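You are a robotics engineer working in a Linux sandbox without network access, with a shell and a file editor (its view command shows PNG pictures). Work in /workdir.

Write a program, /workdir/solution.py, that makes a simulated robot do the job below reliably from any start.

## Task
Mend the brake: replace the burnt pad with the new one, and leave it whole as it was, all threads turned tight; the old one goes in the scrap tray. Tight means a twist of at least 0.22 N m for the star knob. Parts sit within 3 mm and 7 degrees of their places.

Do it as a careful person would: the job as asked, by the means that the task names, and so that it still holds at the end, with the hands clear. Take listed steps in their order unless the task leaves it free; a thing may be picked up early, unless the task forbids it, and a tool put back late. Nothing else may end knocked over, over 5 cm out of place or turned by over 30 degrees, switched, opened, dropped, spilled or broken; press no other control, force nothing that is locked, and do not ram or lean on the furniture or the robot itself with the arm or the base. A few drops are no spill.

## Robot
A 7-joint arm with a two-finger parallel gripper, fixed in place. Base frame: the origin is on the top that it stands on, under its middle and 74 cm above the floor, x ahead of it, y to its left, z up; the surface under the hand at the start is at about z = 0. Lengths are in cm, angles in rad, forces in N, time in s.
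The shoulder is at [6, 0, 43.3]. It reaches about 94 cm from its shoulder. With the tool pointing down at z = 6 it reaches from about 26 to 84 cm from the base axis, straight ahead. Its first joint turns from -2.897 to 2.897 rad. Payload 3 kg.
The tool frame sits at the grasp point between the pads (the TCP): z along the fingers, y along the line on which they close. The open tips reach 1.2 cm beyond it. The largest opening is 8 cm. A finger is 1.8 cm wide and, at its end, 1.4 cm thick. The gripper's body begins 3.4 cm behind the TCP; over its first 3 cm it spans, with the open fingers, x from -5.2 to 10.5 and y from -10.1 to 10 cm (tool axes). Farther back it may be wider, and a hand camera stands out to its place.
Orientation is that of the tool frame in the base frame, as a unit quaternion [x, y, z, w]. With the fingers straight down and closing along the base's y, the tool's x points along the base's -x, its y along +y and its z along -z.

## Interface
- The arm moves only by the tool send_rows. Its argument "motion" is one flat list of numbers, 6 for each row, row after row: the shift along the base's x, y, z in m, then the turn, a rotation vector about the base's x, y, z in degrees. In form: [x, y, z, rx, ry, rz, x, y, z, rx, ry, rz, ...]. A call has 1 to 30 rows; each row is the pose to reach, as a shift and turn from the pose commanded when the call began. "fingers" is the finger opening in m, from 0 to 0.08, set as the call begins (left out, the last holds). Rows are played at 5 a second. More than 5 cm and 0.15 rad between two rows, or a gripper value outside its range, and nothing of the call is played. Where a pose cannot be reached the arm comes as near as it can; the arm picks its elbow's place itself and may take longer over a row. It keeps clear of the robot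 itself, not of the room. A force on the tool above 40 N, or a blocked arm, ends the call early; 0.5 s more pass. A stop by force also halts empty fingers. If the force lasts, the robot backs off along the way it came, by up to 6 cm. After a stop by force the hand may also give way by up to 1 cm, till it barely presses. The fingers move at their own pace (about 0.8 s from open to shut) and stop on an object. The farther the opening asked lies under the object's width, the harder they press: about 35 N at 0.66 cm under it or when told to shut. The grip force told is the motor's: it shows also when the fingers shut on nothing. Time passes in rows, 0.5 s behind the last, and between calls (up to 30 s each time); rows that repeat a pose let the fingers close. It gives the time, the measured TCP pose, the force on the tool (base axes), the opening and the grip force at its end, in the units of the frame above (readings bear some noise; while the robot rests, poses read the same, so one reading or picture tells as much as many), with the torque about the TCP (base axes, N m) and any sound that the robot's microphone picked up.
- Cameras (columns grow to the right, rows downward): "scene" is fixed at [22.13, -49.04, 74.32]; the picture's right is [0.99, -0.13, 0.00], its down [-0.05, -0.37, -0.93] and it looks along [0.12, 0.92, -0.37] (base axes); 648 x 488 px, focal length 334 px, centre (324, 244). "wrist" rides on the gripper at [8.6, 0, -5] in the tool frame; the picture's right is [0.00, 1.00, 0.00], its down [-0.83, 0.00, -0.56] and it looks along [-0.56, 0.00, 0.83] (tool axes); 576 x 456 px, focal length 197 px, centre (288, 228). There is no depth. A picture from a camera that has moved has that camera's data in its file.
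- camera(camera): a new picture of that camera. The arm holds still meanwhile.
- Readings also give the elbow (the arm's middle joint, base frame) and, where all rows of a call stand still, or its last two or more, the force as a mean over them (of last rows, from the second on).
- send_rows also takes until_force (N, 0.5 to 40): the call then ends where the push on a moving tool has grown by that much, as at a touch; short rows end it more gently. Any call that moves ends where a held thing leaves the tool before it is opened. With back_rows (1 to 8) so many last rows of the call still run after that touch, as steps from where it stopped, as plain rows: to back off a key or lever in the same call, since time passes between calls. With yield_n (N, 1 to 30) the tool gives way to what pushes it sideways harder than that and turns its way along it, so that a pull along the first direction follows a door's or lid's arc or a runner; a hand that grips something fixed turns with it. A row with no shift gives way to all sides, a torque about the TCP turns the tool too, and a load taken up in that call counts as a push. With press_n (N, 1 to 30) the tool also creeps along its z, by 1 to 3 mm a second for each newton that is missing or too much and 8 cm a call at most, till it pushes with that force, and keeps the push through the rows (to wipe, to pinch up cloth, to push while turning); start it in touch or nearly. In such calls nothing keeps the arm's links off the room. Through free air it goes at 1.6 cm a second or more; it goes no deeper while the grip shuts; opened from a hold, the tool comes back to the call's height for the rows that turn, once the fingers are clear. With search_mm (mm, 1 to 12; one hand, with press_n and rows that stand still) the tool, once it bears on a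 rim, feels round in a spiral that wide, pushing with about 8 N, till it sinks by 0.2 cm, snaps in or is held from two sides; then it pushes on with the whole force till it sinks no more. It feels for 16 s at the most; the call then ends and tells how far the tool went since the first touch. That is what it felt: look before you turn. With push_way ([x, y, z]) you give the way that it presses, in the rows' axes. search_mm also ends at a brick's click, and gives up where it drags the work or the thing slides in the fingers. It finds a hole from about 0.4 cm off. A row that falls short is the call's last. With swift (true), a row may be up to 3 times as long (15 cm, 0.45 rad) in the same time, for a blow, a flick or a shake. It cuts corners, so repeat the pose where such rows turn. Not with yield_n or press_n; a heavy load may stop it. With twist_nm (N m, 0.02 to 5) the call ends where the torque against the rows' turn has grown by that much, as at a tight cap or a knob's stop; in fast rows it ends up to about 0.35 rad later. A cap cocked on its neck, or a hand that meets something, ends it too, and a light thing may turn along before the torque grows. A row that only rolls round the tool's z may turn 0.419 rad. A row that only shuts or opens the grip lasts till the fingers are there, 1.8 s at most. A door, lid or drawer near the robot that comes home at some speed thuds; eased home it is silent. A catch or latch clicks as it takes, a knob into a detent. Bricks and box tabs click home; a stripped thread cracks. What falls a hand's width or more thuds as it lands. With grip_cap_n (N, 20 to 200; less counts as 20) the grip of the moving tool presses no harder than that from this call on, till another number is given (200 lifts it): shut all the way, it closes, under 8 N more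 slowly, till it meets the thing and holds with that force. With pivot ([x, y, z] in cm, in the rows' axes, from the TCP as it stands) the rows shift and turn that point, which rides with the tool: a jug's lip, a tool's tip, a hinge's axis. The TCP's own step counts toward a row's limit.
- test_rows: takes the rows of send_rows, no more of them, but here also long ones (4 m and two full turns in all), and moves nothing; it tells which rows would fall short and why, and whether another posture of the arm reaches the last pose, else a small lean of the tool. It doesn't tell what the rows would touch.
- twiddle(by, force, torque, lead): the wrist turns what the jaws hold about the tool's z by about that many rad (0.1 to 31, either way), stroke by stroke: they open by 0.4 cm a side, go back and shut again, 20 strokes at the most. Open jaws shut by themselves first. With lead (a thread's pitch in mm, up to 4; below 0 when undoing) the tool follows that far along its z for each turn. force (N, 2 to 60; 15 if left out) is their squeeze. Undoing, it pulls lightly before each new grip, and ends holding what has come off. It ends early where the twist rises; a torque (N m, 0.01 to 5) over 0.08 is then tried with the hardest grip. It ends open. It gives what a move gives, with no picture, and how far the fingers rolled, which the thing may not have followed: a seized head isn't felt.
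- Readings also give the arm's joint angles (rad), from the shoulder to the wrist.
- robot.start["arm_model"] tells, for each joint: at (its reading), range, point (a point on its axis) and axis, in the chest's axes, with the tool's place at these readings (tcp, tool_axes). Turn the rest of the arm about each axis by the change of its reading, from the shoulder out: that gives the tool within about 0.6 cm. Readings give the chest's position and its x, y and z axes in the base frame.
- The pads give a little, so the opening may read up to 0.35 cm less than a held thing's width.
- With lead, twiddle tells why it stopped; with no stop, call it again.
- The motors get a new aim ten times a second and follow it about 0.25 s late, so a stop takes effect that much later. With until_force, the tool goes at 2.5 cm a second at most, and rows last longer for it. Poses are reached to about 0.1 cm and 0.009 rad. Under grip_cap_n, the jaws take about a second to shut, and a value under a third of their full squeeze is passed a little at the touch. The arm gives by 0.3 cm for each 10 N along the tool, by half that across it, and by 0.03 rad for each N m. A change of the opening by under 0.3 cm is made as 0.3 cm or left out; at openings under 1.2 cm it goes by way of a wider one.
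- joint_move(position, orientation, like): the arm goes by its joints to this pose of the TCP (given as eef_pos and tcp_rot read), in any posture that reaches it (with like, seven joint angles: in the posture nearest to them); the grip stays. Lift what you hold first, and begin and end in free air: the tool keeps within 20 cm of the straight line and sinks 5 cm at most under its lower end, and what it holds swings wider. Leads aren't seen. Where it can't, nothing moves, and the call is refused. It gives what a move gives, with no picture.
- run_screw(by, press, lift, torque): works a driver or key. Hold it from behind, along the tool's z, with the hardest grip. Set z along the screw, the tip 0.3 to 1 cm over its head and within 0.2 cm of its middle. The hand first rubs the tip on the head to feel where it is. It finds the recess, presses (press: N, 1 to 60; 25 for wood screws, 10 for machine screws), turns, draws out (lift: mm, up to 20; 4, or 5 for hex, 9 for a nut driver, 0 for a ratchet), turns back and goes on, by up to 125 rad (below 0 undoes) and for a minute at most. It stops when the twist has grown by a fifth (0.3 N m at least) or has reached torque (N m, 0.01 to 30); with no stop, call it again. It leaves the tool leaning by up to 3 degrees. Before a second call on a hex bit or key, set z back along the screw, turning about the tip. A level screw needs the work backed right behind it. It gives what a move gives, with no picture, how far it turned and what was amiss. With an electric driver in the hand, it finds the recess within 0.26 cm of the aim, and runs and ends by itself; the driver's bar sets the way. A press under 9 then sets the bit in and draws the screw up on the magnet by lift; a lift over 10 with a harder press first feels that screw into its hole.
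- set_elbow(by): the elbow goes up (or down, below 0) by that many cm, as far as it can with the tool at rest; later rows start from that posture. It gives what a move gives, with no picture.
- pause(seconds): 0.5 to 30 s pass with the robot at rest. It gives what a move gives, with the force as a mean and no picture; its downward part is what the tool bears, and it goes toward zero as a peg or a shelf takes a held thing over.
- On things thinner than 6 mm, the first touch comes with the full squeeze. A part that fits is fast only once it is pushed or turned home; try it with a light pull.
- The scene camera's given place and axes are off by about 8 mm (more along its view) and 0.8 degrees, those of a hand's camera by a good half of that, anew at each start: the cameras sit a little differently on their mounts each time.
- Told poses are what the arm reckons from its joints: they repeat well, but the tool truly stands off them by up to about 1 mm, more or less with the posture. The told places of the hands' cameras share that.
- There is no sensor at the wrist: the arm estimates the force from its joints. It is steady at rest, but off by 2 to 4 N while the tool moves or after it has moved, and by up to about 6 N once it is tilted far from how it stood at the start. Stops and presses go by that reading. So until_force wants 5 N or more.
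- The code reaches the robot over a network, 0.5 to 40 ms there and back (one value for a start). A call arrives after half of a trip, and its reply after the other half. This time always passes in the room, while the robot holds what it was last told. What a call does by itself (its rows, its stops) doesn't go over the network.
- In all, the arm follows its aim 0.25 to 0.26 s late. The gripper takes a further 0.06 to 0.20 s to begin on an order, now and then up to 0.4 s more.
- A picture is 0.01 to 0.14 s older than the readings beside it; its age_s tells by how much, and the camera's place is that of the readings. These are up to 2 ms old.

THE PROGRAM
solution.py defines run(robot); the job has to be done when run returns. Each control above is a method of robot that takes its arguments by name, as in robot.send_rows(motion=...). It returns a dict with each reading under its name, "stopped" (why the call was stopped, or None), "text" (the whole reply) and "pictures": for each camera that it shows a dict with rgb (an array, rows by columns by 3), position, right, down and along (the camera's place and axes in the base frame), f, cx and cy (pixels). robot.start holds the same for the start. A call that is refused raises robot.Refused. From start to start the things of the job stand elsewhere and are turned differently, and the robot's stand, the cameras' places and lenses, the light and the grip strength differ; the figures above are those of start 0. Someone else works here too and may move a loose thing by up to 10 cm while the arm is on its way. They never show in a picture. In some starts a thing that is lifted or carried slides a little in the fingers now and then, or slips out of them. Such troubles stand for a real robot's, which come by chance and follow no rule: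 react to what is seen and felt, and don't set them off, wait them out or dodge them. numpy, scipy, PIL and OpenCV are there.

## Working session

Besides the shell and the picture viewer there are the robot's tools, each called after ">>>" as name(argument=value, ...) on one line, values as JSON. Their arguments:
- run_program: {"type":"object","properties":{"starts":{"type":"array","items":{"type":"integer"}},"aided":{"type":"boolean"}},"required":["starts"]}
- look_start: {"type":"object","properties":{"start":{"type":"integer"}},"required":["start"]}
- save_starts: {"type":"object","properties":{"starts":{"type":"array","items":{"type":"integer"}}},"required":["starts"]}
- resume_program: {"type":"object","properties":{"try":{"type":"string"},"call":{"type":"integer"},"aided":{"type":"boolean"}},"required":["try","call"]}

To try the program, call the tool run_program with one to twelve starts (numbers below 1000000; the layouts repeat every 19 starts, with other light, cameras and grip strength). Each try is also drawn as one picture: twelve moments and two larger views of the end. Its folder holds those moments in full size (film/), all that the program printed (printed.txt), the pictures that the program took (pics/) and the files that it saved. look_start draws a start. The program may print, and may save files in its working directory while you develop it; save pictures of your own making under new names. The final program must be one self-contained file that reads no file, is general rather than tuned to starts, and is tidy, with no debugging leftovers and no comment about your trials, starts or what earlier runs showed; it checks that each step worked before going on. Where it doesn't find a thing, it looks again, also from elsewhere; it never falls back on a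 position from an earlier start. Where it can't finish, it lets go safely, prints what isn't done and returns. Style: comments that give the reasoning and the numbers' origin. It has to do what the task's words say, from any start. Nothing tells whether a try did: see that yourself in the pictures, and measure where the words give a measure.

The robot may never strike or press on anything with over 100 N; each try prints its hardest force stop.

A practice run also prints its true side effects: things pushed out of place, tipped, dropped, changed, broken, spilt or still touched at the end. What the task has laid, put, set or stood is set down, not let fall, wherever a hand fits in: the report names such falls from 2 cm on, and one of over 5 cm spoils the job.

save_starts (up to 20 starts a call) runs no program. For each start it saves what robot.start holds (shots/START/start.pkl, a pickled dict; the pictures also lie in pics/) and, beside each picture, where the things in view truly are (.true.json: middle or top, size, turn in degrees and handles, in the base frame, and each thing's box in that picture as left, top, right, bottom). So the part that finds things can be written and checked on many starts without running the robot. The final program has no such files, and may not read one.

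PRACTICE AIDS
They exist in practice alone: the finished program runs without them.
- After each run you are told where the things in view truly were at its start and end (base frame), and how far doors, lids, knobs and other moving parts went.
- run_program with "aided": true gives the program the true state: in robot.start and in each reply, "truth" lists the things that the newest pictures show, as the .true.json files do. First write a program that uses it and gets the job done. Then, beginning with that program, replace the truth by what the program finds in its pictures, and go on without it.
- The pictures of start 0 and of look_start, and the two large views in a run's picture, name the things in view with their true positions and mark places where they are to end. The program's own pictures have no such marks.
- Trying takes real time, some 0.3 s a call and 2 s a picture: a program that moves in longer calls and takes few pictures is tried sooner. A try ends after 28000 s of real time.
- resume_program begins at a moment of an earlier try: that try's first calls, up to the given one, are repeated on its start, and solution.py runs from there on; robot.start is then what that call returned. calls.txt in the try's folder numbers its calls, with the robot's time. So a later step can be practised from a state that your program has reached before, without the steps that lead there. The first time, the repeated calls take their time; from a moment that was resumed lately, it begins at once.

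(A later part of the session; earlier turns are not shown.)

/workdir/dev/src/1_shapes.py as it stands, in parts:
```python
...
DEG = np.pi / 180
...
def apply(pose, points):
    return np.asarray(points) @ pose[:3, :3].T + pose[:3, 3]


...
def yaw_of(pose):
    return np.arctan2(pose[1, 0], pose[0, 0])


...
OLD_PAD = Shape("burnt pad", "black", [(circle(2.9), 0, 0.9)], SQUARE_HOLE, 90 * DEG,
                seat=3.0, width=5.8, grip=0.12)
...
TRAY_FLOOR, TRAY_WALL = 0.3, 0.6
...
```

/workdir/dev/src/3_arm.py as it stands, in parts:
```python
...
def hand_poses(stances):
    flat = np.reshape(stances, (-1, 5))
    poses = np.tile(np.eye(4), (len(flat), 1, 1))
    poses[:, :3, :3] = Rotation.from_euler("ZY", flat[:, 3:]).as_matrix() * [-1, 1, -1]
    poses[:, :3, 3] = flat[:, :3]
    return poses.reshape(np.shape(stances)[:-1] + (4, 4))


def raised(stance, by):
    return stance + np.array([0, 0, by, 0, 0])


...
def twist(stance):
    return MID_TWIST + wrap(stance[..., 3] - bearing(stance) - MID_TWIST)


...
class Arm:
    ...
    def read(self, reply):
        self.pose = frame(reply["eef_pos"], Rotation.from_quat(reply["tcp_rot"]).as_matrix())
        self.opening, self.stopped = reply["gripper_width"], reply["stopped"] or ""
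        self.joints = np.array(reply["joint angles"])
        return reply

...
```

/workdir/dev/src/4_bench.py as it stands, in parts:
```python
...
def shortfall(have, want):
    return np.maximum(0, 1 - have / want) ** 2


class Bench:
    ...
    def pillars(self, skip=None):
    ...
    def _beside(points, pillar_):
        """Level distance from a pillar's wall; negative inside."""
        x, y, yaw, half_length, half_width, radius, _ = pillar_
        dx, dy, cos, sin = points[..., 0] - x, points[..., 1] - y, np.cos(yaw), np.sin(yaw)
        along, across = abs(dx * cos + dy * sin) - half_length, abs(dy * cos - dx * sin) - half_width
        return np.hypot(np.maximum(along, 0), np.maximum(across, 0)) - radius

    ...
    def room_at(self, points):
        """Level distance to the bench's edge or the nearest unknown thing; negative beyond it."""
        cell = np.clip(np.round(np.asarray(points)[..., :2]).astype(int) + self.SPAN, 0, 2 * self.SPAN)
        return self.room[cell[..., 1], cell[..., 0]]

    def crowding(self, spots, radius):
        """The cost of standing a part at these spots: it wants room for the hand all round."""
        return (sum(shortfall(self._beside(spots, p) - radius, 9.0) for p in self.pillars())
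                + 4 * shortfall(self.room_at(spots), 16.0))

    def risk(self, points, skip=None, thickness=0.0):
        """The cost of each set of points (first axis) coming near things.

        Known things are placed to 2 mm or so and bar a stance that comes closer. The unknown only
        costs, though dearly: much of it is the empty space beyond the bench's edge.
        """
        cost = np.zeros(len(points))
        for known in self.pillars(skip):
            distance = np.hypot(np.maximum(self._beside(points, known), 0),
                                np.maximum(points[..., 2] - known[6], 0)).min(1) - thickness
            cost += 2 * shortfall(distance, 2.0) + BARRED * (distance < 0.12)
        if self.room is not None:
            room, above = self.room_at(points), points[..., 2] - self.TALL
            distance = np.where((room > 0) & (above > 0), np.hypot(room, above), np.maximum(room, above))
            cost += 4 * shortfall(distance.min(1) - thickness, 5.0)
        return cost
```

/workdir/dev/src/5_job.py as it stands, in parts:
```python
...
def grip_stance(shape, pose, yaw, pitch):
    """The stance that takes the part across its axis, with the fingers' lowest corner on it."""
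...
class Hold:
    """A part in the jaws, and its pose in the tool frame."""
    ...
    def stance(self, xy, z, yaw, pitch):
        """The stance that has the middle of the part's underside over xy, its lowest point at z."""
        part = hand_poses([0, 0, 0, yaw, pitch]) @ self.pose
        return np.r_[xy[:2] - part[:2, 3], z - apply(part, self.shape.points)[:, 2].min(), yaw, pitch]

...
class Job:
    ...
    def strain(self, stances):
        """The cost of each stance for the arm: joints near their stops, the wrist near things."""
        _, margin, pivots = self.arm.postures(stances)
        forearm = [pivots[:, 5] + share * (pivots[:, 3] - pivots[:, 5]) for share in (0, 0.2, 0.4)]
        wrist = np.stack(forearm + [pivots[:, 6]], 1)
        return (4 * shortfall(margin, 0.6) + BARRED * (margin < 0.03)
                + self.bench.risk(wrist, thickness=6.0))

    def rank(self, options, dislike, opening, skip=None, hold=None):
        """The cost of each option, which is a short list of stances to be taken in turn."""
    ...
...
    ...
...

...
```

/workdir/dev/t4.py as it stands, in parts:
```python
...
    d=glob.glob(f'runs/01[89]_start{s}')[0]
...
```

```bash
        for k in np.argsort(cost)[:20 if toppled else 60]:
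            for change in np.arange(-150, 181, 30) * DEG:
                for pitch in pitches:
                    stance = hold.stance(spots[k], 0, self.arm.stance[3] + change, pitch)
                    options.append([raised(stance, 5), stance])
                    dislike.append(cost[k] + 0.6 * np.sqrt(abs(change)) + 8 * abs(wrap(pitch - level)))
        return options[self.choose(options, np.array(dislike), self.arm.opening + 1.5, hold=hold)][1]

    def park(self):
        """Stand the held part on the bench."""
        shape = self.hold.shape
        for _ in range(3):
            stance = self.parking()
            self.travel(raised(stance, 6))
            view = self.arm.look()
            self.watch(view)
            if self.risk(stance[None], self.arm.opening + 1.5, hold=self.hold)[0] < BARRED:
                break
        self.refit_hold(view)
        stance = raised(stance, -self.hold.lowest(hand_poses(stance)))
        if self.lower(stance) > 0.5:
            raise Trouble(f"the {shape.name} landed on something")
        pose = self.let_go()
        self.bench.loose[shape] = upright(pose[:2, 3], 0, yaw_of(pose))
        if tilt_of(pose) > 2 * STANDS:
            self.lose(shape)    # it settles by itself, and has to be looked at anew
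        else:
            self.confirm(shape, self.arm.look(), 1.0)

    def fetch(self, shape, pitch):
        """Take a loose part, upright, at this pitch. True if that was done.

        A part that has toppled, or lies where that grip has no room, is instead moved to a better
        place, turned toward upright as far as the hand can turn it.
        """
        pose = self.bench.loose[shape]
        if tilt_of(pose) < STANDS:
            options, dislike = self.grip_options(shape, [pitch])
            cramped = self.rank(options, dislike, min(2 * shape.radius + 2, 8), shape).min()
            if cramped < 6:
                self.pick(shape, options, dislike)
                return True
            options, dislike = self.grip_options(shape, np.array([0, -20, 25, 48]) * DEG)
        else:
            options, dislike = self.grip_options(shape, np.array([-28, -20, -10, 0, 15, 30, 40, 50]) * DEG)
            for k, (_, grip) in enumerate(options):
                level = Hold(shape, np.linalg.inv(hand_poses(grip)) @ pose).level_pitch
                left = 0 if -25 * DEG < level < 52 * DEG else abs(wrap(level - np.array([-25, 52]) * DEG)).min()
                dislike[k] += 8 * left
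        self.pick(shape, options, dislike)
        self.park()
        return False

    # ----- work at the spindle -----

    def beside_spindle(self, stance, shift):
        return stance + np.r_[shift * heading(stance[3]), 0, 0]

    def choose_work_yaw(self):
        """One yaw for all slanted grips: parts that are carried without turning keep their own."""
        yaws = bearing(self.bench.plate[:3, 3]) + np.arange(-120, 200, 10) * DEG
        grips = [grip_stance(OLD_PAD, self.bench.seat(OLD_PAD), yaw, SLANT) for yaw in yaws]
        options = [[self.beside_spindle(at_height(grip, 18), 11), at_height(grip, 18), grip] for grip in grips]
        cost = self.rank(options, 0.2 * abs(twist(np.array(grips)) - 60 * DEG), 8, OLD_PAD)
        self.work_yaw = yaws[np.argmin(cost)]

    def unscrew(self):
        """Turn the knob off its thread and lift it."""
        seat, yaw = self.bench.seat(KNOB), bearing(self.bench.plate[:3, 3]) + MID_TWIST
        self.arm.set_jaws(KNOB.width + 2)
        views = [self.look_from(seat[:3, 3] + 13 * UP, yaw, 0)]
        self.refit_plate(views[0])
        views.append(self.look_from(seat[:3, 3] + 11 * UP - 8.6 * heading(yaw), yaw, 0))
        pose = fit(views, KNOB, views[0].spin(KNOB, self.bench.seat(KNOB)), ON_SPINDLE)[0]
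        pose, support = fit(views, KNOB, views[0].spin(KNOB, pose), ON_SPINDLE)
        if support < 0.5:
            raise Trouble("the knob does not show on the spindle")
        pose[:2, 3] = self.bench.plate[:2, 3]
        yaw = min(grip_yaws(KNOB, pose, yaw), key=lambda other: abs(wrap(other - yaw)))
        grip = grip_stance(KNOB, pose, yaw, 0)
        self.arm.go(raised(grip, 3))
        if not self.arm.feel(grip, 0.4):
            raise Trouble("the hand met the knob")
        for _ in range(8):      # six turns free it, and a call makes about two
            self.arm.read(self.arm.robot.twiddle(by=-20, force=25, lead=-THREAD_PITCH))
            if "come off" in self.arm.stopped:
                break
        else:
            raise Trouble("the knob does not come off")
        self.bench.stack.remove(KNOB)
        self.tight = False
        self.hold = Hold(KNOB, np.linalg.inv(self.arm.pose)
                         @ upright(self.arm.stance, self.arm.stance[2] - 1.2 - KNOB.grip, self.arm.stance[3]))
        self.arm.set_jaws(0)
        self.arm.go(raised(self.arm.stance, 2.5), 0.6)
        self.hold.pose = np.linalg.inv(self.arm.pose) @ self.arm.look().spin(KNOB, self.arm.pose @ self.hold.pose)

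    def slide_off(self, shape):
        """Lift the top part up and off the spindle."""
        opening = min(shape.width + 2.2, 8)
        yaws = self.work_yaw + np.arange(24) * 15 * DEG
        grips = np.array([grip_stance(shape, self.bench.seat(shape), yaw, SLANT) for yaw in yaws])
        options = [[at_height(grip, 16), grip] for grip in grips]
        hover, grip = options[self.choose(options, np.sqrt(abs(wrap(yaws - self.work_yaw))), opening, shape)]
        self.arm.set_jaws(8)
        self.travel(hover)
        view = self.arm.look()
        self.refit_plate(view)
        self.watch(view)
        self.arm.set_jaws(opening)
        grip = grip_stance(shape, self.bench.seat(shape), grip[3], SLANT)
        self.arm.go(at_height(grip, 15))
        if not self.arm.feel(grip, 0.45) and self.arm.stance[2] > grip[2] + 0.25:
            raise Trouble(f"the hand met something on its way to the {shape.name}")
        self.close_on(shape, self.bench.seat(shape))
        self.bench.stack.remove(shape)
        self.lift_clear()

    def lift_clear(self):
        """Raise the held part straight up till it is clear of the spindle's tip."""
        rise = SPINDLE_TOP + 1.2 - self.hold.lowest(self.arm.pose)
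        if rise > 0:
            self.arm.go(raised(self.arm.stance, rise), 0.8)

    def take_off(self, shape):
        if shape is KNOB:
            self.unscrew()
        else:
            self.slide_off(shape)
        self.park()

    def over_spindle(self, z, yaw):
        """The stance that has the held part upright on the spindle's axis, its underside at z."""
        level = self.hold.level_pitch
        usual = 0 if self.hold.shape is KNOB else SLANT
        if abs(level - usual) > 7 * DEG:
            raise Trouble(f"the {self.hold.shape.name} has tilted in the jaws")
        # A tilt of up to 2.5 degrees is within the measurement's error, and within the parts' play.
        return self.hold.stance(self.bench.plate[:3, 3], z, yaw, level if abs(level - usual) > 2.5 * DEG else usual)

    def squared(self, yaw):
        """The hand's yaw next to this one at which a held pad's square hole lines up with the drive."""
        if self.hold.shape is not NEW_PAD:
            return yaw
        pad = hand_poses([0, 0, 0, yaw, SLANT]) @ self.hold.pose
        return yaw + wrap(yaw_of(self.bench.plate) - yaw_of(pad), NEW_PAD.period)

    def thread(self):
        """Bring the held part down the spindle: the knob to its thread, the others to their seats."""
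        shape = self.hold.shape
        seat = THREAD_START if shape is KNOB else shape.seat
        liked = bearing(self.bench.plate[:3, 3]) + MID_TWIST if shape is KNOB else self.work_yaw
        yaws = np.array([self.squared(liked + k * 15 * DEG) for k in range(0, 24, 6 if shape is NEW_PAD else 1)])
        # Held off to the side, the part shows against bare bench, and the whole plate shows beyond it.
        options = [[self.beside_spindle(self.over_spindle(SPINDLE_TOP + 1.5, yaw), 11),
                    self.over_spindle(SPINDLE_TOP + 1.5, yaw), self.over_spindle(seat, yaw)] for yaw in yaws]
        self.bench.stack.append(shape)
        try:
            cost = 0.5 * np.sqrt(abs(wrap(yaws - liked)))
            aside = options[self.choose(options, cost, shape.width + 1.5, shape)][0]
        finally:
            self.bench.stack.remove(shape)
        for attempt in range(4):
            self.travel(aside)
            view = self.arm.look()
            self.refit_plate(view)
            self.refit_hold(view)
            self.arm.go(self.over_spindle(SPINDLE_TOP + 1.2, self.squared(aside[3])), 2.0)
            self.refit_hold(self.arm.look())
            yaw = self.squared(aside[3])
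            # The last millimetres go as slowly as the descent, so the tracking error stays the same.
            self.arm.go(self.over_spindle(SPINDLE_TOP + 0.7, yaw), 0.3)
            self.arm.go(self.over_spindle(SPINDLE_TOP + 0.3, yaw), 0.15)
            goal = self.over_spindle(seat, yaw)
            entered = shape is KNOB or self.arm.feel(self.over_spindle(SPINDLE_TOP - 0.7, yaw), 0.12)
            if entered and self.lower(goal) < (0.17 if shape is KNOB else 0.3):
                return
            self.lift_clear()
        raise Trouble(f"the {shape.name} does not go down the spindle")

    def put_on(self, shape):
        if not self.fetch(shape, 0 if shape is KNOB else SLANT):
            return
        self.thread()
        if shape is KNOB:
            self.hold = None
            self.bench.stack.append(KNOB)
            self.tighten()
            return
        self.bench.stack.append(shape)
        pose = self.let_go()
        self.arm.go(at_height(self.arm.stance, 16))
        view = self.arm.look()
        if (view.shows(shape, upright(self.bench.plate[:2, 3], shape.seat, yaw_of(pose))) or 0) < 0.4:
            self.bench.stack.remove(shape)
            self.lost[shape] = pose[:3, 3]
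            raise Trouble(f"the {shape.name} does not show on its seat")

    def tighten(self):
        """Screw the knob down till the torque is reached twice running, the second time at once."""
        reached = False
        for _ in range(9):
            reply = self.arm.read(self.arm.robot.twiddle(by=20, force=20, lead=THREAD_PITCH, torque=TIGHT))
            again, reached = reached, "torque asked for" in self.arm.stopped
            if again and reached and abs(reply["fingers rolled"]) < 0.5:
                break
        else:
            raise Trouble("the knob does not come tight")
        self.arm.set_jaws(KNOB.width + 2)
        self.arm.go(raised(self.arm.stance, 4), 1.5)
        # On a whole stack with every part seated, the knob ends at the height where it began.
        views = [self.arm.look(), self.look_from(self.bench.seat(KNOB)[:3, 3] + 13 * UP, self.arm.stance[3], 0)]
        pose, support = fit(views, KNOB, views[1].spin(KNOB, self.bench.seat(KNOB)), ON_SPINDLE)
        if support < 0.5 or abs(pose[2, 3] - KNOB.seat) > 0.3:
            raise Trouble("the knob is not down on the spring")
        self.tight = True

    # ----- the scrap tray -----

    def tray_options(self, holds):
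        """Ways to lay a held pad in the tray. At the spindle's slant the hand would land on its rim."""
        tray = self.bench.tray
        stances = np.array([hold.stance(apply(tray, [x, y, 0]), TRAY_FLOOR, yaw_of(tray) + yaw, hold.level_pitch)
                            for hold in holds for x in (-0.8, 0, 0.8) for y in (-0.6, 0, 0.6)
                            for yaw in np.arange(0, 360, 10) * DEG])
        return np.stack([raised(stances, 7), stances], 1)

    def scrap(self):
        """Lay the burnt pad in the tray, taking it from the bench at the pitch that suits the tray."""
        pose, opening = np.eye(4), OLD_PAD.width + 0.7
        holds = [Hold(OLD_PAD, np.linalg.inv(hand_poses(grip_stance(OLD_PAD, pose, 0, pitch * DEG))))
                 for pitch in (-20, -10, 0, 10, 20, 30)]
        costs = [self.rank(self.tray_options([hold]), 0.0, opening, hold=hold).min() for hold in holds]
        if not self.fetch(OLD_PAD, holds[int(np.argmin(costs))].level_pitch):
            return
        for _ in range(3):
            options = self.tray_options([self.hold])
            hover, stance = options[self.choose(options, 0.0, opening, hold=self.hold)]
            self.travel(raised(stance, 13))
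            view = self.arm.look()
            self.refit_hold(view)
            believed = self.bench.tray
            self.bench.tray, support = fit([view], TRAY, believed, RESTING)
            if support < 0.4:
                self.bench.tray = believed
                self.find_tray(list(self.overviews([believed[:3, 3]], 40)))
            elif gap(self.bench.tray[:3, 3], believed[:3, 3]) < 0.5:
                break
        else:
            raise Trouble("the scrap tray does not show clearly")
        spot = apply(self.bench.tray @ np.linalg.inv(believed), (hand_poses(stance) @ self.hold.pose)[:3, 3])
        stance = self.hold.stance(spot, TRAY_FLOOR, stance[3], stance[4])
        self.arm.go(raised(stance, 4))
        if self.lower(stance) > 0.6:
            raise Trouble("the burnt pad does not reach the tray's floor")
        pose = self.let_go(0.7)
        self.bench.loose[OLD_PAD] = upright(pose[:2, 3], TRAY_FLOOR, yaw_of(pose))
        self.confirm(OLD_PAD, self.arm.look(), 1.5, 0.3)
        self.scrapped = True

    # ----- the whole job -----

    def step(self):
        """Do the next thing that is not done yet."""
        stack = self.bench.stack
        if self.bench.room is None:
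            self.survey()
            self.choose_work_yaw()
        elif self.hold:
            self.park()
        elif self.lost:
            self.search(next(iter(self.lost)))
        elif OLD_PAD in stack:
            self.take_off(stack[-1])
        elif not self.scrapped:
            self.scrap()
        elif KNOB in stack:
            self.take_off(KNOB)
        else:
            self.put_on(BUILD_ORDER[len(stack)])

    def recover(self):
        """After a trouble: note what has left the jaws, and get the hand up into free air."""
        self.arm.read(self.arm.robot.pause(seconds=1.5))
        if self.hold and self.arm.opening < 1.6:
            self.lost[self.hold.shape], self.hold = (self.arm.pose @ self.hold.pose)[:3, 3], None
        if self.hold and gap(self.arm.stance, self.bench.plate[:3, 3]) < 3:
            self.lift_clear()
            return
        if not self.hold:
            self.arm.set_jaws(8 if self.arm.opening < 1.6 else self.arm.opening)
        self.arm.go(at_height(self.arm.stance, max(self.arm.stance[2], 16)), 1.5)

    def undone(self):
        if OLD_PAD in self.bench.stack:
            return ["the burnt pad is still on the brake"]
        return ([f"the {part.name} is not on the brake" for part in BUILD_ORDER if part not in self.bench.stack]
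                + ["the burnt pad is not in the scrap tray"] * (not self.scrapped)
                + ["the knob is not tight"] * (not self.tight))


def run(robot):
    job = Job(robot)
    troubles = 0
    for _ in range(60):     # an untroubled job takes twelve steps
        if not job.undone() or troubles >= 15:
            break
        try:
            job.step()
        except (Trouble, robot.Refused) as trouble:
            troubles += 1
            print("Trying again:", trouble)
            try:
                job.recover()
            except (Trouble, robot.Refused) as further:
                print("While backing off:", further)
    print("Not done: " + "; ".join(job.undone()) if job.undone() else "The brake is mended.")
E
cat > dev/wrap.py <<'E'

# ---- development logging ----
import time as _time
_LOG=open('log.txt','w')
def _log(*a): print(*a,file=_LOG,flush=True)
np.set_printoptions(precision=2,suppress=True,linewidth=200)
_N=[0]; _TR={}
def _f(p,sh=None): return '%s y%.1f t%.1f'%(apply(p,sh.middle) if sh else p[:3,3],yaw_of(p)/DEG,tilt_of(p)/DEG)
def _st(s): return '%s tw%.0f yaw%.0f p%.0f'%(s[:3],twist(s)/DEG,wrap(s[3])/DEG,s[4]/DEG)
_NAMES={'star knob':'star knob','spring':'yellow spring','thrust ring':'brass thrust ring','hub':'brake hub','burnt pad':'burnt pad','new pad':'new pad','scrap tray':'scrap tray','brake':'-'}
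class _R:
    def __init__(s,r): s._r=r; s.start=r.start; s.Refused=r.Refused
    def __getattr__(s,n):
        def f(**k):
            _N[0]+=1
            r=getattr(s._r,n)(**k)
            if n=='camera':
                _TR.clear()
                for t in r.get('truth',[]):
                    if 'centre' in t:_TR[t['name']]=t
                _log('   #%d pic'%_N[0])
            elif n=='test_rows':
                if 'would fall short' in r:_log('   #%d test'%_N[0],r['would fall short'][:150])
            elif n!='send_rows' or r['stopped'] or 'until_force' in k or 'fingers' in k:
                _log('   #%d %s t%.0f'%(_N[0],n,r['time']),r['eef_pos'],'F',r['contact_force'],'w',r['gripper_width'],r['gripper_force'],r.get('fingers rolled',''),(r['stopped'] or '')[:70], np.array(r['joint angles']) if 'fingers' in k and not k['fingers'] else '')
            return r
        return f
def _trace(cls,name,show=None):
    g=getattr(cls,name)
    def f(self,*a,**k):
        if not show:_log(name,*[x.name for x in a if isinstance(x,Shape)])
        r=g(self,*a,**k)
        if show:_log('  ',name,show(self,r,*a,**k))
        return r
    setattr(cls,name,f)
for _n in 'survey search inspect pick park unscrew slide_off thread tighten scrap recover'.split(): _trace(Job,_n)
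def _tt(sh):
    t=_TR.get(_NAMES[sh.name]); return ' TRUE %s y%s t%s'%(t['centre'],t['yaw'],t['tilt']) if t else ''
_trace(Job,'refit_hold',lambda s,r,v:'%s %s in-tool %s lp %.1f'%(s.hold.shape.name,_f(s.arm.pose@s.hold.pose,s.hold.shape),s.hold.pose[:3,3],s.hold.level_pitch/DEG)+' s%.2f'%_S[0]+_tt(s.hold.shape))
_trace(Job,'refit_plate',lambda s,r,v:_f(s.bench.plate)+' s%.2f'%_S[0])
_trace(Job,'confirm',lambda s,r,sh,*a:sh.name+' '+_f(r,sh)+' s%.2f'%_S[0]+_tt(sh))
_trace(Job,'inspect',lambda s,r,sh,*a:(_f(s.bench.loose[sh],sh) if r else 'none')+_tt(sh))
_trace(Job,'lower',lambda s,r,*a:'%.2f'%r)
_trace(Job,'survey',lambda s,r:'%s plate %s tray %s %s'%(s.arm.mount_error*[1,1,1,57,57,57],_f(s.bench.plate),_f(s.bench.tray),[_f(p) for p in s.bench.loose.values()]))
_C=[None]; _S=[0]
_rank=Job.rank
def _rk(self,*a,**k): _C[0]=_rank(self,*a,**k); return _C[0]
Job.rank=_rk
_trace(Job,'choose',lambda s,r,o,*a,**k:'%s cost %.2f (best %.2f)'%(_st(np.array(o[r][-1])),_C[0][r],_C[0].min()))
_fit=fit
def fit(*a,**k):
    r=_fit(*a,**k); _S[0]=r[1]; return r
_ti=Trouble.__init__
def _tinit(self,*a): _ti(self,*a); _log('TROUBLE',*a,'(last support %.2f)'%_S[0])
Trouble.__init__=_tinit
_run=run
def run(robot):
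    t=_time.process_time(); _run(_R(robot)); _log('END cpu %.0f'%(_time.process_time()-t))
E
cat > dev/build.sh <<'E'
#!/bin/bash
cd /workdir; cat dev/src/*.py > solution.py
[ "$1" = clean ] || cat dev/wrap.py >> solution.py
python3 -c "import ast;ast.parse(open('solution.py').read())" && wc -l solution.py
E
chmod +x dev/build.sh; dev/build.sh
cat > dev/t4.py <<'E'
exec(open('/workdir/dev/t.py').read())
class Fake:
    def __init__(s,n): s.start=pickle.load(open(f'/workdir/shots/{n}/start.pkl','rb'))
    def test_rows(s,**k): return {}
def st(s): return '(%.0f,%.0f) r%.0f tw%.0f p%.0f'%(s[0],s[1],gap(s,SHOULDER),twist(s)/DEG,s[4]/DEG)
def setup(s):
    d=glob.glob(f'runs/01[89]_start{s}')[0]
    views=[V(f,8,np.load(f'/tmp/cal{s}.npy')) for f in sorted(glob.glob(d+'/pics/*wrist.png'))[2:]]
    j=Job(Fake(s)); j.bench.plate=max((v.scan(PLATE) for v in views[2:3]+views[4:]+views[:1]),key=lambda f:f[0])[1]
    j.find_tray(views); j.bench.map(views)
    j.bench.loose[NEW_PAD]=j.sightings(NEW_PAD,views,j.bench.plate[:3,3])[0][1]; j.bench.map(views)
    j.choose_work_yaw(); return j
if __name__=='__main__':
  L=[]
  for s in range(19):
    t0=time.time(); j=setup(s); out=[]
    rk=j.rank; C=[0]
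    def rank(*a,**k): C[0]=rk(*a,**k); return C[0]
    j.rank=rank; j.choose_work_yaw()
    out.append('W tw%.0f c%.1f'%(twist(np.r_[j.bench.plate[:3,3],j.work_yaw,0])/DEG,C[0].min()))
    im=np.dstack([np.uint8(np.clip(j.bench.room*5+60,0,255))*(j.bench.room>0)]*3).copy()
    for sh in (KNOB,SPRING,RING,HUB,OLD_PAD):
        g=grip_stance(sh,j.bench.seat(sh),j.work_yaw,0 if sh is KNOB else SLANT)
        j.hold=Hold(sh,np.linalg.inv(hand_poses(g))@j.bench.seat(sh)); j.bench.stack.remove(sh); j.arm.pose=hand_poses(at_height(g,18)); j.arm.opening=sh.width
        p=j.parking(); j.bench.loose[sh]=hand_poses(p)@j.hold.pose; out.append(st(p)+' c%.1f'%C[0].min()); j.hold=None
        cv2.line(im,tuple(np.int32(p[:2]+130)),tuple(np.int32(p[:2]+130+8*heading(p[3])[:2])),(255,0,0),1)
    o,dl=j.grip_options(NEW_PAD,[SLANT]); c=rk(o,dl,7.8,NEW_PAD); out.append('\n     pad '+st(o[c.argmin()][1])+' c%.1f'%c.min())
    for pitch in (-20,-10,0,10,20,30):
        h=Hold(OLD_PAD,np.linalg.inv(hand_poses(grip_stance(OLD_PAD,np.eye(4),0,pitch*DEG)))); o=j.tray_options([h]); c=rk(o,0.,6.5,hold=h)
        out.append('p%d tw%.0f c%.1f'%(pitch,twist(o[c.argmin()][1])/DEG,min(c.min(),99)))
    print(s,' | '.join(out),'%.0fs'%(time.time()-t0),flush=True)
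    x,y=np.meshgrid(*[np.arange(-130,131.)]*2)
    for p in j.bench.pillars(): im[j.bench._beside(np.dstack([x,y]),p)<.3]=(0,0,255)
    im=cv2.resize(im[::-1][30:210,105:245],None,fx=2.5,fy=2.5,interpolation=cv2.INTER_NEAREST); cv2.putText(im,str(s),(5,20),0,.7,(0,255,255),2); L.append(im)
  grid(L,5,'/tmp/m.png')
E
python3 dev/t4.py
```

```text
1451 solution.py
0 W tw60 c1000007.2 | (-0,49) r49 tw43 p0 c0.5 | (32,44) r51 tw81 p48 c0.8 | (44,35) r51 tw98 p48 c1.1 | (3,35) r36 tw46 p48 c1.6 | (2,60) r60 tw47 p48 c1.9 | 
     pad (28,63) r66 tw85 p48 c1.1 | p-20 tw137 c2.3 | p-10 tw147 c2.7 | p0 tw147 c3.1 | p10 tw-63 c2.4 | p20 tw-52 c2.3 | p30 tw-42 c2.5 7s
1 W tw60 c1000007.2 | (4,50) r51 tw40 p0 c0.5 | (37,34) r46 tw84 p48 c0.7 | (49,25) r49 tw102 p48 c1.1 | (6,36) r36 tw42 p48 c1.4 | (11,60) r60 tw47 p48 c1.8 | 
     pad (34,62) r68 tw126 p48 c0.3 | p-20 tw115 c3.2 | p-10 tw166 c3.5 | p0 tw166 c4.4 | p10 tw-74 c4.5 | p20 tw-64 c3.1 | p30 tw-23 c3.1 6s
2 W tw60 c1000007.2 | (3,50) r50 tw41 p0 c0.5 | (37,39) r50 tw82 p48 c0.6 | (47,27) r49 tw100 p48 c1.1 | (6,37) r37 tw43 p48 c1.3 | (53,38) r60 tw125 p48 c2.1 | 
     pad (18,66) r67 tw100 p48 c0.3 | p-20 tw149 c2.5 | p-10 tw159 c2.8 | p0 tw-80 c3.3 | p10 tw-71 c2.5 | p20 tw-71 c2.4 | p30 tw-30 c2.6 8s
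3 W tw50 c1000007.2 | (-7,50) r51 tw31 p0 c0.5 | (40,39) r51 tw86 p48 c1.0 | (-0,37) r37 tw35 p48 c1.3 | (32,32) r41 tw85 p48 c1.5 | (-3,61) r61 tw-83 p48 c2.2 | 
     pad (28,44) r49 tw101 p48 c0.2 | p-20 tw213 c99.0 | p-10 tw203 c99.0 | p0 tw23 c99.0 | p10 tw23 c99.0 | p20 tw183 c99.0 | p30 tw183 c99.0 7s
4 W tw60 c1000007.2 | (5,49) r49 tw44 p0 c0.5 | (37,44) r54 tw80 p48 c0.7 | (45,30) r49 tw97 p48 c1.1 | (6,37) r37 tw45 p48 c1.5 | (49,41) r59 tw92 p48 c1.8 | 
     pad (24,73) r76 tw134 p48 c0.7 | p-20 tw144 c1.8 | p-10 tw154 c2.1 | p0 tw-85 c2.2 | p10 tw-86 c1.8 | p20 tw-36 c1.8 | p30 tw-35 c2.3 7s
5 W tw60 c1000007.2 | (4,49) r50 tw41 p0 c0.5 | (37,39) r50 tw82 p48 c0.6 | (47,27) r49 tw100 p48 c1.1 | (6,37) r37 tw44 p48 c1.4 | (37,48) r58 tw77 p48 c1.7 | 
     pad (23,65) r67 tw118 p48 c0.8 | p-20 tw150 c2.5 | p-10 tw160 c2.8 | p0 tw-80 c3.2 | p10 tw-70 c2.4 | p20 tw-70 c2.3 | p30 tw-29 c2.6 8s
6 W tw60 c1000007.2 | (46,-30) r50 tw40 p0 c0.5 | (12,-42) r43 tw85 p48 c1.0 | (49,-41) r59 tw47 p48 c1.3 | (-3,-40) r41 tw106 p48 c1.4 | (34,-22) r36 tw41 p48 c1.4 | 
     pad (27,-46) r51 tw-81 p48 c3.8 | p-20 tw118 c3.5 | p-10 tw157 c4.5 | p0 tw6 c99.0 | p10 tw-52 c4.6 | p20 tw-62 c3.4 | p30 tw-31 c3.6 8s
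7 W tw60 c1000007.2 | (37,39) r50 tw40 p0 c0.5 | (48,-7) r43 tw101 p48 c1.1 | (29,27) r36 tw42 p48 c1.4 | (52,2) r46 tw118 p48 c1.7 | (59,36) r64 tw87 p48 c2.1 | 
     pad (50,45) r63 tw-90 p48 c0.5 | p-20 tw111 c3.3 | p-10 tw161 c4.1 | p0 tw44 c99.0 | p10 tw-49 c4.1 | p20 tw-69 c3.1 | p30 tw-28 c3.5 8s
8 W tw60 c1000007.2 | (5,49) r49 tw44 p0 c0.5 | (44,33) r50 tw94 p48 c1.0 | (6,57) r57 tw46 p48 c1.4 | (6,37) r37 tw45 p48 c1.5 | (37,44) r54 tw-69 p48 c2.1 | 
     pad (15,69) r69 tw98 p48 c0.7 | p-20 tw144 c1.8 | p-10 tw154 c2.0 | p0 tw-86 c2.1 | p10 tw-86 c1.8 | p20 tw-36 c1.8 | p30 tw-35 c2.3 7s
9 W tw60 c1000007.2 | (4,51) r51 tw43 p0 c0.5 | (35,42) r51 tw80 p48 c0.9 | (45,30) r49 tw97 p48 c1.1 | (8,39) r39 tw48 p48 c1.1 | (34,51) r58 tw74 p48 c2.4 | 
     pad (4,70) r70 tw-121 p48 c0.5 | p-20 tw145 c1.9 | p-10 tw155 c2.1 | p0 tw-85 c2.2 | p10 tw-85 c1.9 | p20 tw-35 c1.8 | p30 tw-34 c2.3 7s
10 W tw60 c1000007.2 | (3,49) r49 tw41 p0 c0.5 | (45,25) r46 tw101 p48 c1.1 | (6,36) r36 tw43 p48 c1.3 | (7,61) r61 tw45 p48 c1.9 | (35,37) r47 tw82 p48 c2.1 | 
     pad (18,72) r73 tw129 p48 c0.5 | p-20 tw150 c2.5 | p-10 tw160 c2.8 | p0 tw-80 c3.3 | p10 tw-70 c2.5 | p20 tw-70 c2.4 | p30 tw-29 c2.6 8s
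11 W tw60 c1000007.2 | (53,4) r48 tw40 p0 c0.6 | (40,3) r35 tw40 p48 c1.5 | (63,8) r58 tw-53 p48 c2.0 | (19,-33) r36 tw114 p48 c2.1 | (28,-41) r47 tw-43 p48 c2.3 | 
     pad (67,-4) r61 tw79 p48 c0.2 | p-20 tw170 c6.9 | p-10 tw-106 c99.0 | p0 tw73 c99.0 | p10 tw74 c99.0 | p20 tw-39 c5.6 | p30 tw-39 c6.0 8s
12 W tw50 c1000007.2 | (-7,49) r51 tw31 p0 c0.5 | (33,37) r46 tw81 p48 c0.9 | (-0,37) r37 tw35 p48 c1.3 | (35,25) r38 tw94 p48 c1.6 | (44,40) r55 tw118 p48 c2.1 | 
     pad (30,49) r54 tw116 p48 c0.4 | p-20 tw214 c99.0 | p-10 tw214 c99.0 | p0 tw23 c99.0 | p10 tw34 c99.0 | p20 tw183 c99.0 | p30 tw183 c99.0 9s
13 W tw60 c1000007.2 | (47,-36) r55 tw78 p0 c0.6 | (35,-45) r54 tw94 p48 c1.0 | (44,-8) r39 tw49 p48 c1.4 | (66,-7) r61 tw44 p48 c1.8 | (53,2) r47 tw-55 p48 c2.4 | 
     pad (55,-10) r50 tw64 p48 c1.7 | p-20 tw159 c1.8 | p-10 tw169 c2.0 | p0 tw169 c2.3 | p10 tw-71 c1.9 | p20 tw-21 c1.8 | p30 tw-21 c2.3 8s
14 W tw30 c1000007.3 | (56,-2) r50 tw49 p0 c0.5 | (66,-2) r60 tw49 p48 c1.4 | (44,-4) r38 tw54 p48 c1.4 | (44,28) r47 tw-109 p48 c1.9 | (58,32) r61 tw-74 p48 c2.0 | 
     pad (31,19) r31 tw-5 p48 c0.2 | p-20 tw56 c2.3 | p-10 tw46 c2.4 | p0 tw-13 c99.0 | p10 tw-123 c3.4 | p20 tw-124 c2.4 | p30 tw-123 c3.1 9s
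15 W tw50 c1000007.2 | (-5,49) r50 tw32 p0 c0.5 | (33,43) r50 tw78 p48 c0.8 | (35,30) r42 tw89 p48 c1.3 | (-4,37) r39 tw30 p48 c1.4 | (-4,57) r58 tw36 p48 c2.0 | 
     pad (24,52) r55 tw-101 p48 c0.7 | p-20 tw139 c3.0 | p-10 tw139 c3.3 | p0 tw138 c4.2 | p10 tw-50 c3.9 | p20 tw-50 c3.2 | p30 tw-50 c3.1 9s
16 W tw60 c1000007.2 | (-0,49) r49 tw43 p0 c0.5 | (32,44) r51 tw81 p48 c0.6 | (44,35) r51 tw98 p48 c1.1 | (32,55) r61 tw76 p48 c1.1 | (3,35) r36 tw46 p48 c1.6 | 
     pad (19,68) r70 tw91 p48 c1.6 | p-20 tw137 c2.3 | p-10 tw147 c2.7 | p0 tw147 c3.1 | p10 tw-63 c2.4 | p20 tw-73 c2.3 | p30 tw-42 c2.5 9s
17 W tw60 c1000007.2 | (33,40) r49 tw40 p0 c0.5 | (56,20) r53 tw74 p48 c0.6 | (49,8) r44 tw86 p48 c0.7 | (50,38) r58 tw56 p48 c0.9 | (50,-5) r44 tw103 p48 c1.1 | 
     pad (69,33) r71 tw113 p48 c0.4 | p-20 tw117 c6.2 | p-10 tw41 c99.0 | p0 tw31 c99.0 | p10 tw61 c99.0 | p20 tw-51 c5.2 | p30 tw-31 c5.0 9s
18 W tw60 c1000007.2 | (-0,49) r49 tw43 p0 c0.5 | (32,44) r51 tw81 p48 c0.6 | (43,35) r51 tw98 p48 c1.1 | (3,36) r36 tw46 p48 c1.6 | (2,60) r60 tw47 p48 c2.0 | 
     pad (27,73) r76 tw126 p48 c0.7 | p-20 tw137 c2.3 | p-10 tw147 c2.6 | p0 tw147 c3.1 | p10 tw-63 c2.4 | p20 tw-52 c2.2 | p30 tw-42 c2.5 9s
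```

View /tmp/m.png

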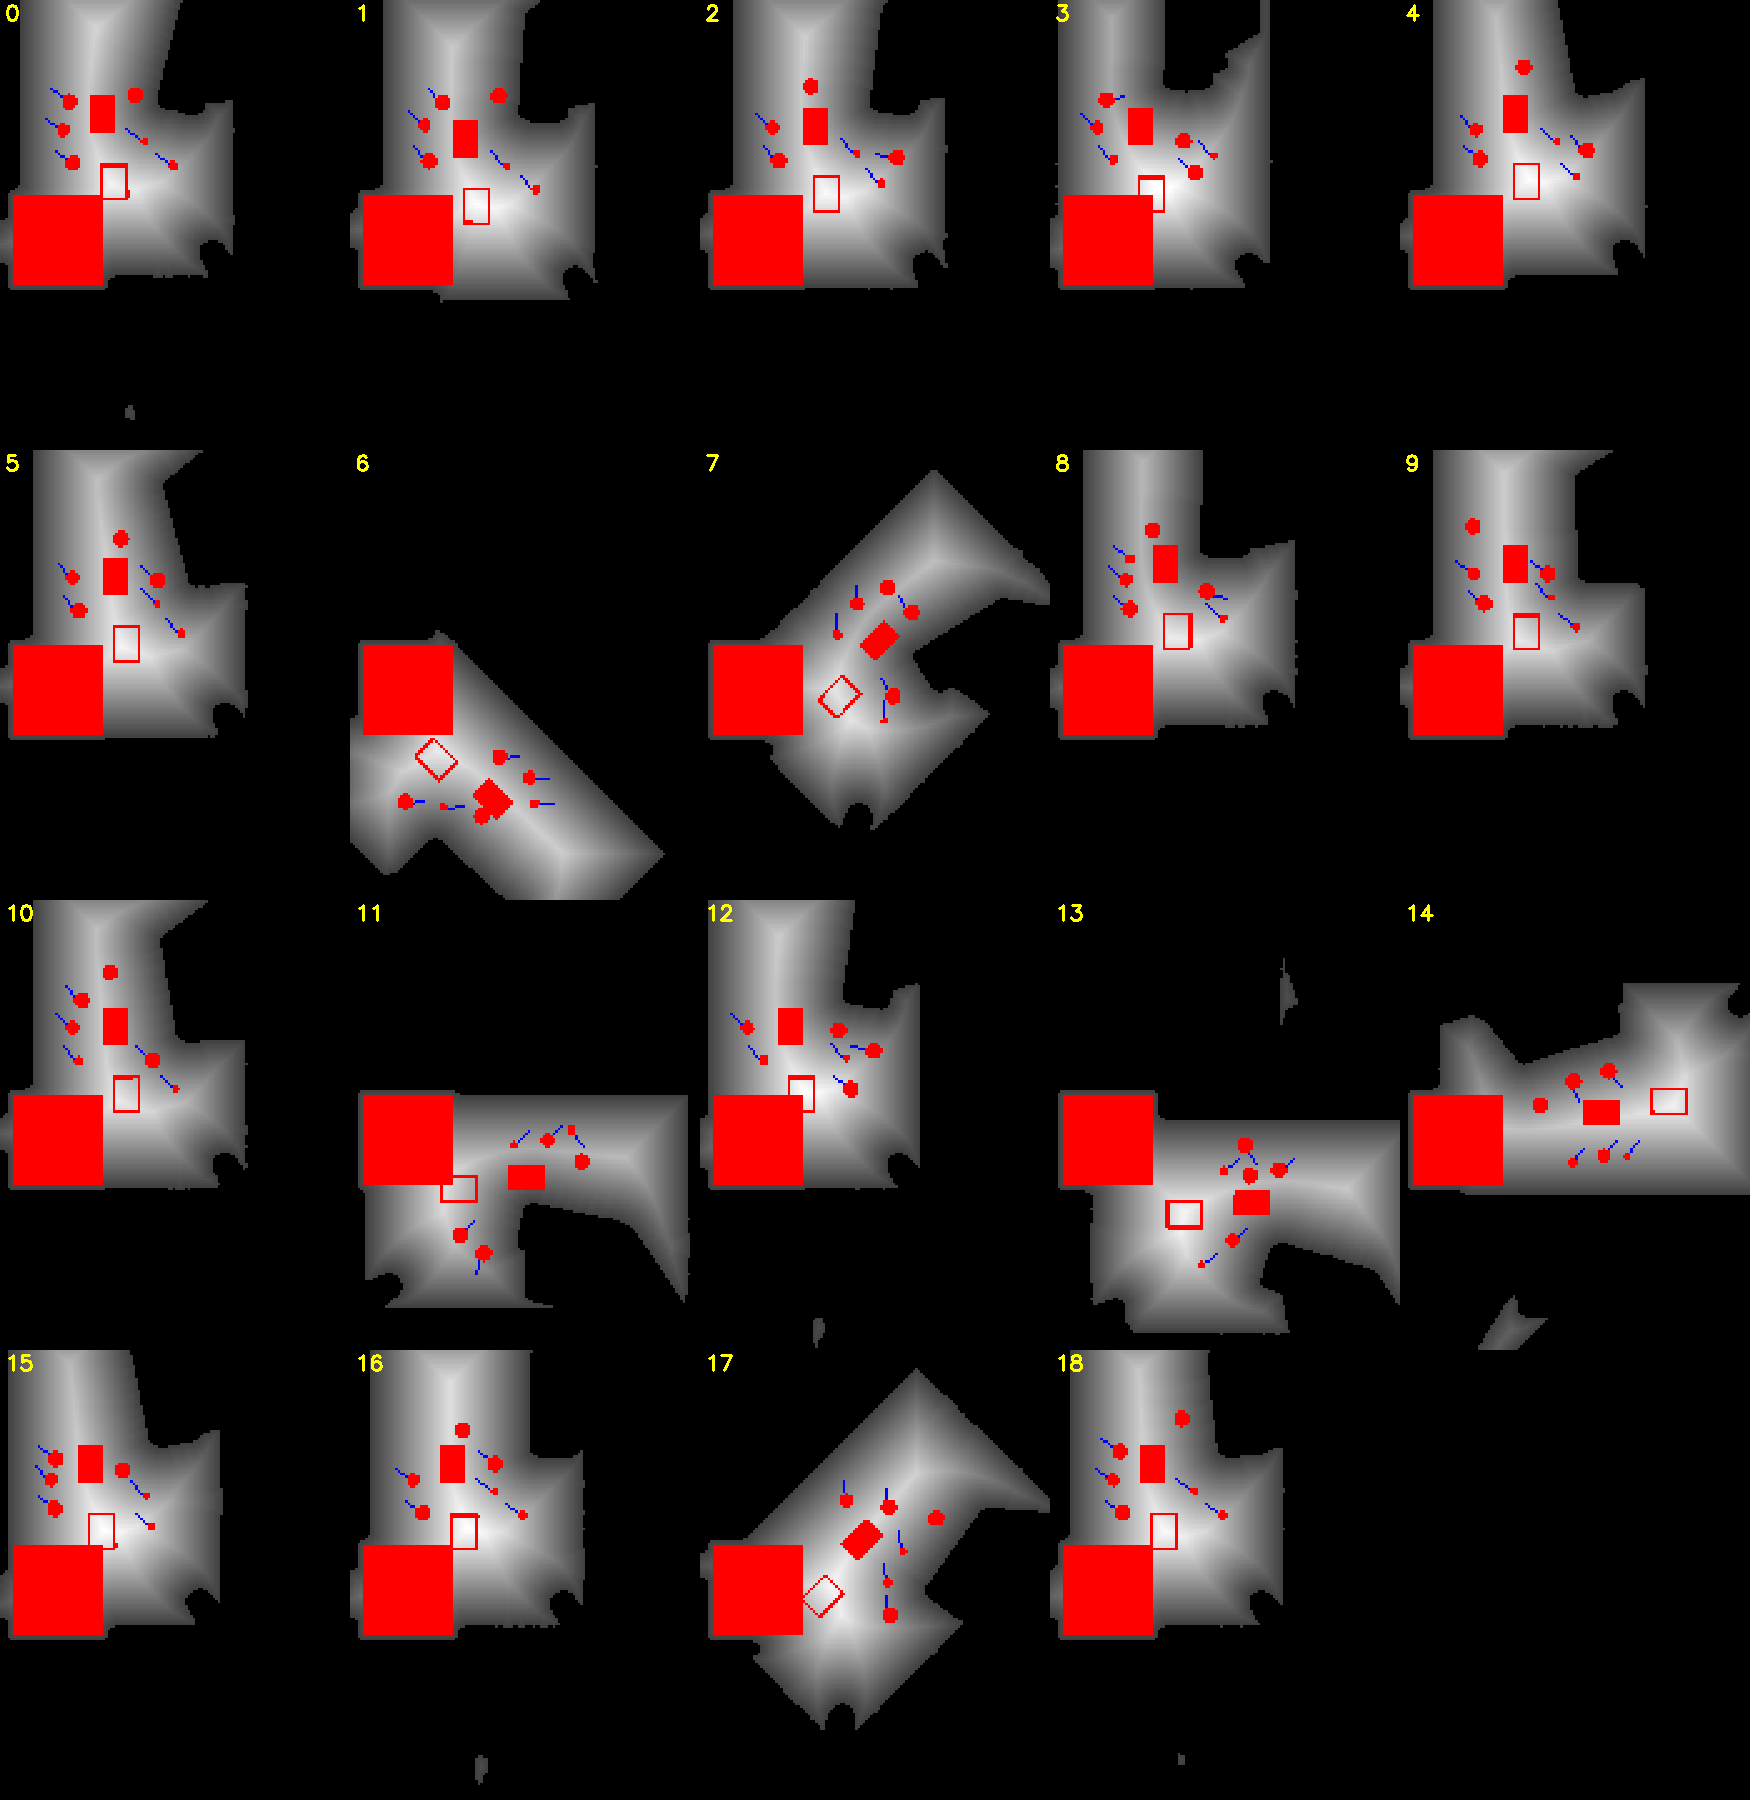

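```bash
cd /workdir; python3 - <<'E'
p='dev/src/5_job.py'; s=open(p).read()
s=s.replace('''        wrist = np.stack(forearm + [pivots[:, 6]], 1)
''','''        wrist = np.stack(forearm + [hand_poses(stances)[:, :3] @ [0, 0, -21, 1]], 1)
''')
old=s[s.index('    def tray_options'):s.index('        for _ in range(3):\n            options = self.tray_options')]
s=s.replace(old,'''    def tray_options(self, hold):
        """Ways to lay a held pad on the tray's floor, as (hover, set down)."""
        tray = self.bench.tray
        spots = apply(tray, [[x, y, 0] for x in np.linspace(-2.4, 2.4, 7) for y in np.linspace(-1.5, 1.5, 5)])
        stances = np.array([hold.stance((0, 0), TRAY_FLOOR, yaw_of(tray) + yaw, hold.level_pitch)
                            for yaw in np.arange(0, 360, 10) * DEG])
        stances = (stances[:, None] + np.pad(spots, ((0, 0), (0, 2)))).reshape(-1, 5)
        return np.stack([raised(stances, 7), stances], 1)

    def scrap(self):
        """Lay the burnt pad in the tray, taking it from the bench at the pitch that suits the tray.

        At the spindle's slant the hand would land on the tray's rim before the pad is down.
        """
        opening = OLD_PAD.width + 0.7
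        holds = [Hold(OLD_PAD, np.linalg.inv(hand_poses(grip_stance(OLD_PAD, np.eye(4), 0, pitch * DEG))))
                 for pitch in (-20, 0, 20, 30, 36, 41)]
        costs = [self.rank(self.tray_options(hold), 0.0, opening, hold=hold).min() for hold in holds]
        if not self.fetch(OLD_PAD, holds[int(np.argmin(costs))].level_pitch):
            return
''')
s=s.replace("self.tray_options([self.hold])","self.tray_options(self.hold)")
open(p,'w').write(s)
p='dev/src/4_bench.py'; s=open(p).read()
s=s.replace("shortfall(self.room_at(spots), 16.0)","shortfall(self.room_at(spots), 22.0)")
s=s.replace('''        for known in self.pillars(skip):
            distance = np.hypot(''','''        low, high = points.min((0, 1)), points.max((0, 1))
        for known in self.pillars(skip):
            reach = np.hypot(*known[3:5]) + known[5] + thickness + 2
            if any(known[:2] < low[:2] - reach) or any(known[:2] > high[:2] + reach):
                continue
            distance = np.hypot(''')
s=s.replace('''        x, y, yaw, half_length, half_width, radius, _ = pillar_
        dx, dy, cos, sin = points[..., 0] - x, points[..., 1] - y, np.cos(yaw), np.sin(yaw)''','''        x, y, yaw, half_length, half_width, radius, _ = np.float32(pillar_)
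        dx, dy, cos, sin = points[..., 0] - x, points[..., 1] - y, np.cos(yaw), np.sin(yaw)''')
open(p,'w').write(s)
E
cat > dev/t5.py <<'E'
__name__='x'; exec(open('/workdir/dev/t4.py').read())
for s in (3,11,12,14,15,17):
    t0=time.time(); j=setup(s); out=['W tw%.0f'%(twist(np.r_[j.bench.plate[:3,3],j.work_yaw,0])/DEG)]
    j.bench.stack=[]
    for pitch in (-20,0,20,30,36,41,48):
        h=Hold(OLD_PAD,np.linalg.inv(hand_poses(grip_stance(OLD_PAD,np.eye(4),0,pitch*DEG)))); o=j.tray_options(h); c=j.rank(o,0.,6.5,hold=h)
        out.append('p%d tw%.0f c%.1f'%(pitch,twist(o[c.argmin()][1])/DEG,min(c.min(),99)))
    print(s,' | '.join(out),'%.0fs'%(time.time()-t0),flush=True)
E
python3 dev/t5.py; dev/build.sh
```

```text
3 W tw50 | p-20 tw26 c99.0 | p0 tw26 c99.0 | p20 tw27 c99.0 | p30 tw25 c99.0 | p36 tw23 c99.0 | p41 tw26 c99.0 | p48 tw26 c99.0 7s
11 W tw60 | p-20 tw163 c6.7 | p0 tw59 c99.0 | p20 tw-39 c5.2 | p30 tw-38 c5.6 | p36 tw-37 c5.9 | p41 tw59 c99.0 | p48 tw-36 c5.6 7s
12 W tw50 | p-20 tw27 c99.0 | p0 tw27 c99.0 | p20 tw27 c99.0 | p30 tw26 c99.0 | p36 tw24 c99.0 | p41 tw27 c99.0 | p48 tw27 c99.0 7s
14 W tw40 | p-20 tw56 c2.3 | p0 tw57 c5.8 | p20 tw-124 c2.4 | p30 tw-123 c3.1 | p36 tw-123 c3.9 | p41 tw-13 c99.0 | p48 tw-13 c99.0 6s
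15 W tw50 | p-20 tw139 c3.0 | p0 tw139 c4.1 | p20 tw-50 c3.2 | p30 tw-50 c3.1 | p36 tw-50 c3.7 | p41 tw22 c99.0 | p48 tw-68 c5.2 7s
17 W tw60 | p-20 tw118 c6.0 | p0 tw47 c99.0 | p20 tw-51 c5.2 | p30 tw-31 c5.1 | p36 tw-30 c5.4 | p41 tw43 c99.0 | p48 tw-48 c5.9 7s
1459 solution.py
```

>>> run_program(starts=[7], aided=true)

```text
start 7: the program ran to its end; ended at 417 s after 314 calls; force stops 1, the hardest at 40 N; side effects: brk spring is still touched; picture: runs/020_start7/film.png
truly, at the start (base frame, cm): new pad middle [49.6, 45.4, 0.5], turned 165.0 degrees; brake hub middle [46.3, 24.4, 5.6], turned -135.0 degrees; brass thrust ring middle [46.3, 24.4, 7.7], turned -135.0 degrees; yellow spring middle [46.3, 24.4, 9.8], turned -135.0 degrees; star knob middle [46.3, 24.4, 12.6], turned -135.0 degrees; burnt pad middle [46.3, 24.4, 3.4], turned -135.0 degrees; scrap tray top [30.4, 2.1, 0.3], turned 45.0 degrees; scrap tray middle [30.4, 2.1, 1.5], turned -135.0 degrees
truly, at the end (base frame, cm): new pad middle [49.6, 45.4, 0.5], turned 165.0 degrees; brake hub middle [46.3, 24.4, 5.6], turned -135.0 degrees; brass thrust ring middle [46.3, 24.4, 7.8], turned -135.0 degrees; yellow spring middle [46.4, 24.4, 15.6], turned -132.0 degrees; star knob middle [38.6, 36.2, 1.3], turned -139.0 degrees; burnt pad middle [46.3, 24.4, 3.5], turned -135.0 degrees; scrap tray top [30.4, 2.1, 0.3], turned 45.0 degrees; scrap tray middle [30.4, 2.1, 1.5], turned -135.0 degrees; leaflet middle [81.8, 21.8, 13.3], turned -148.0 degrees
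Trying again: there is no clear stance within reach
Trying again: there is no clear stance within reach
Trying again: there is no clear stance within reach
Trying again: there is no clear stance within reach
Trying again: there is no clear stance within reach
Trying again: there is no clear stance within reach
Trying again: there is no clear stance within reach
Trying again: there is no clear stance within reach
Trying again: there is no clear stance within reach
Trying again: there is no clear stance within reach
Trying again: there is no clear stance within reach
Trying again: there is no clear stance within reach
Trying again: there is no clear stance within reach
Trying again: there is no clear stance within reach
Trying again: there is no clear stance within reach
Not done: the burnt pad is still on the brake
```

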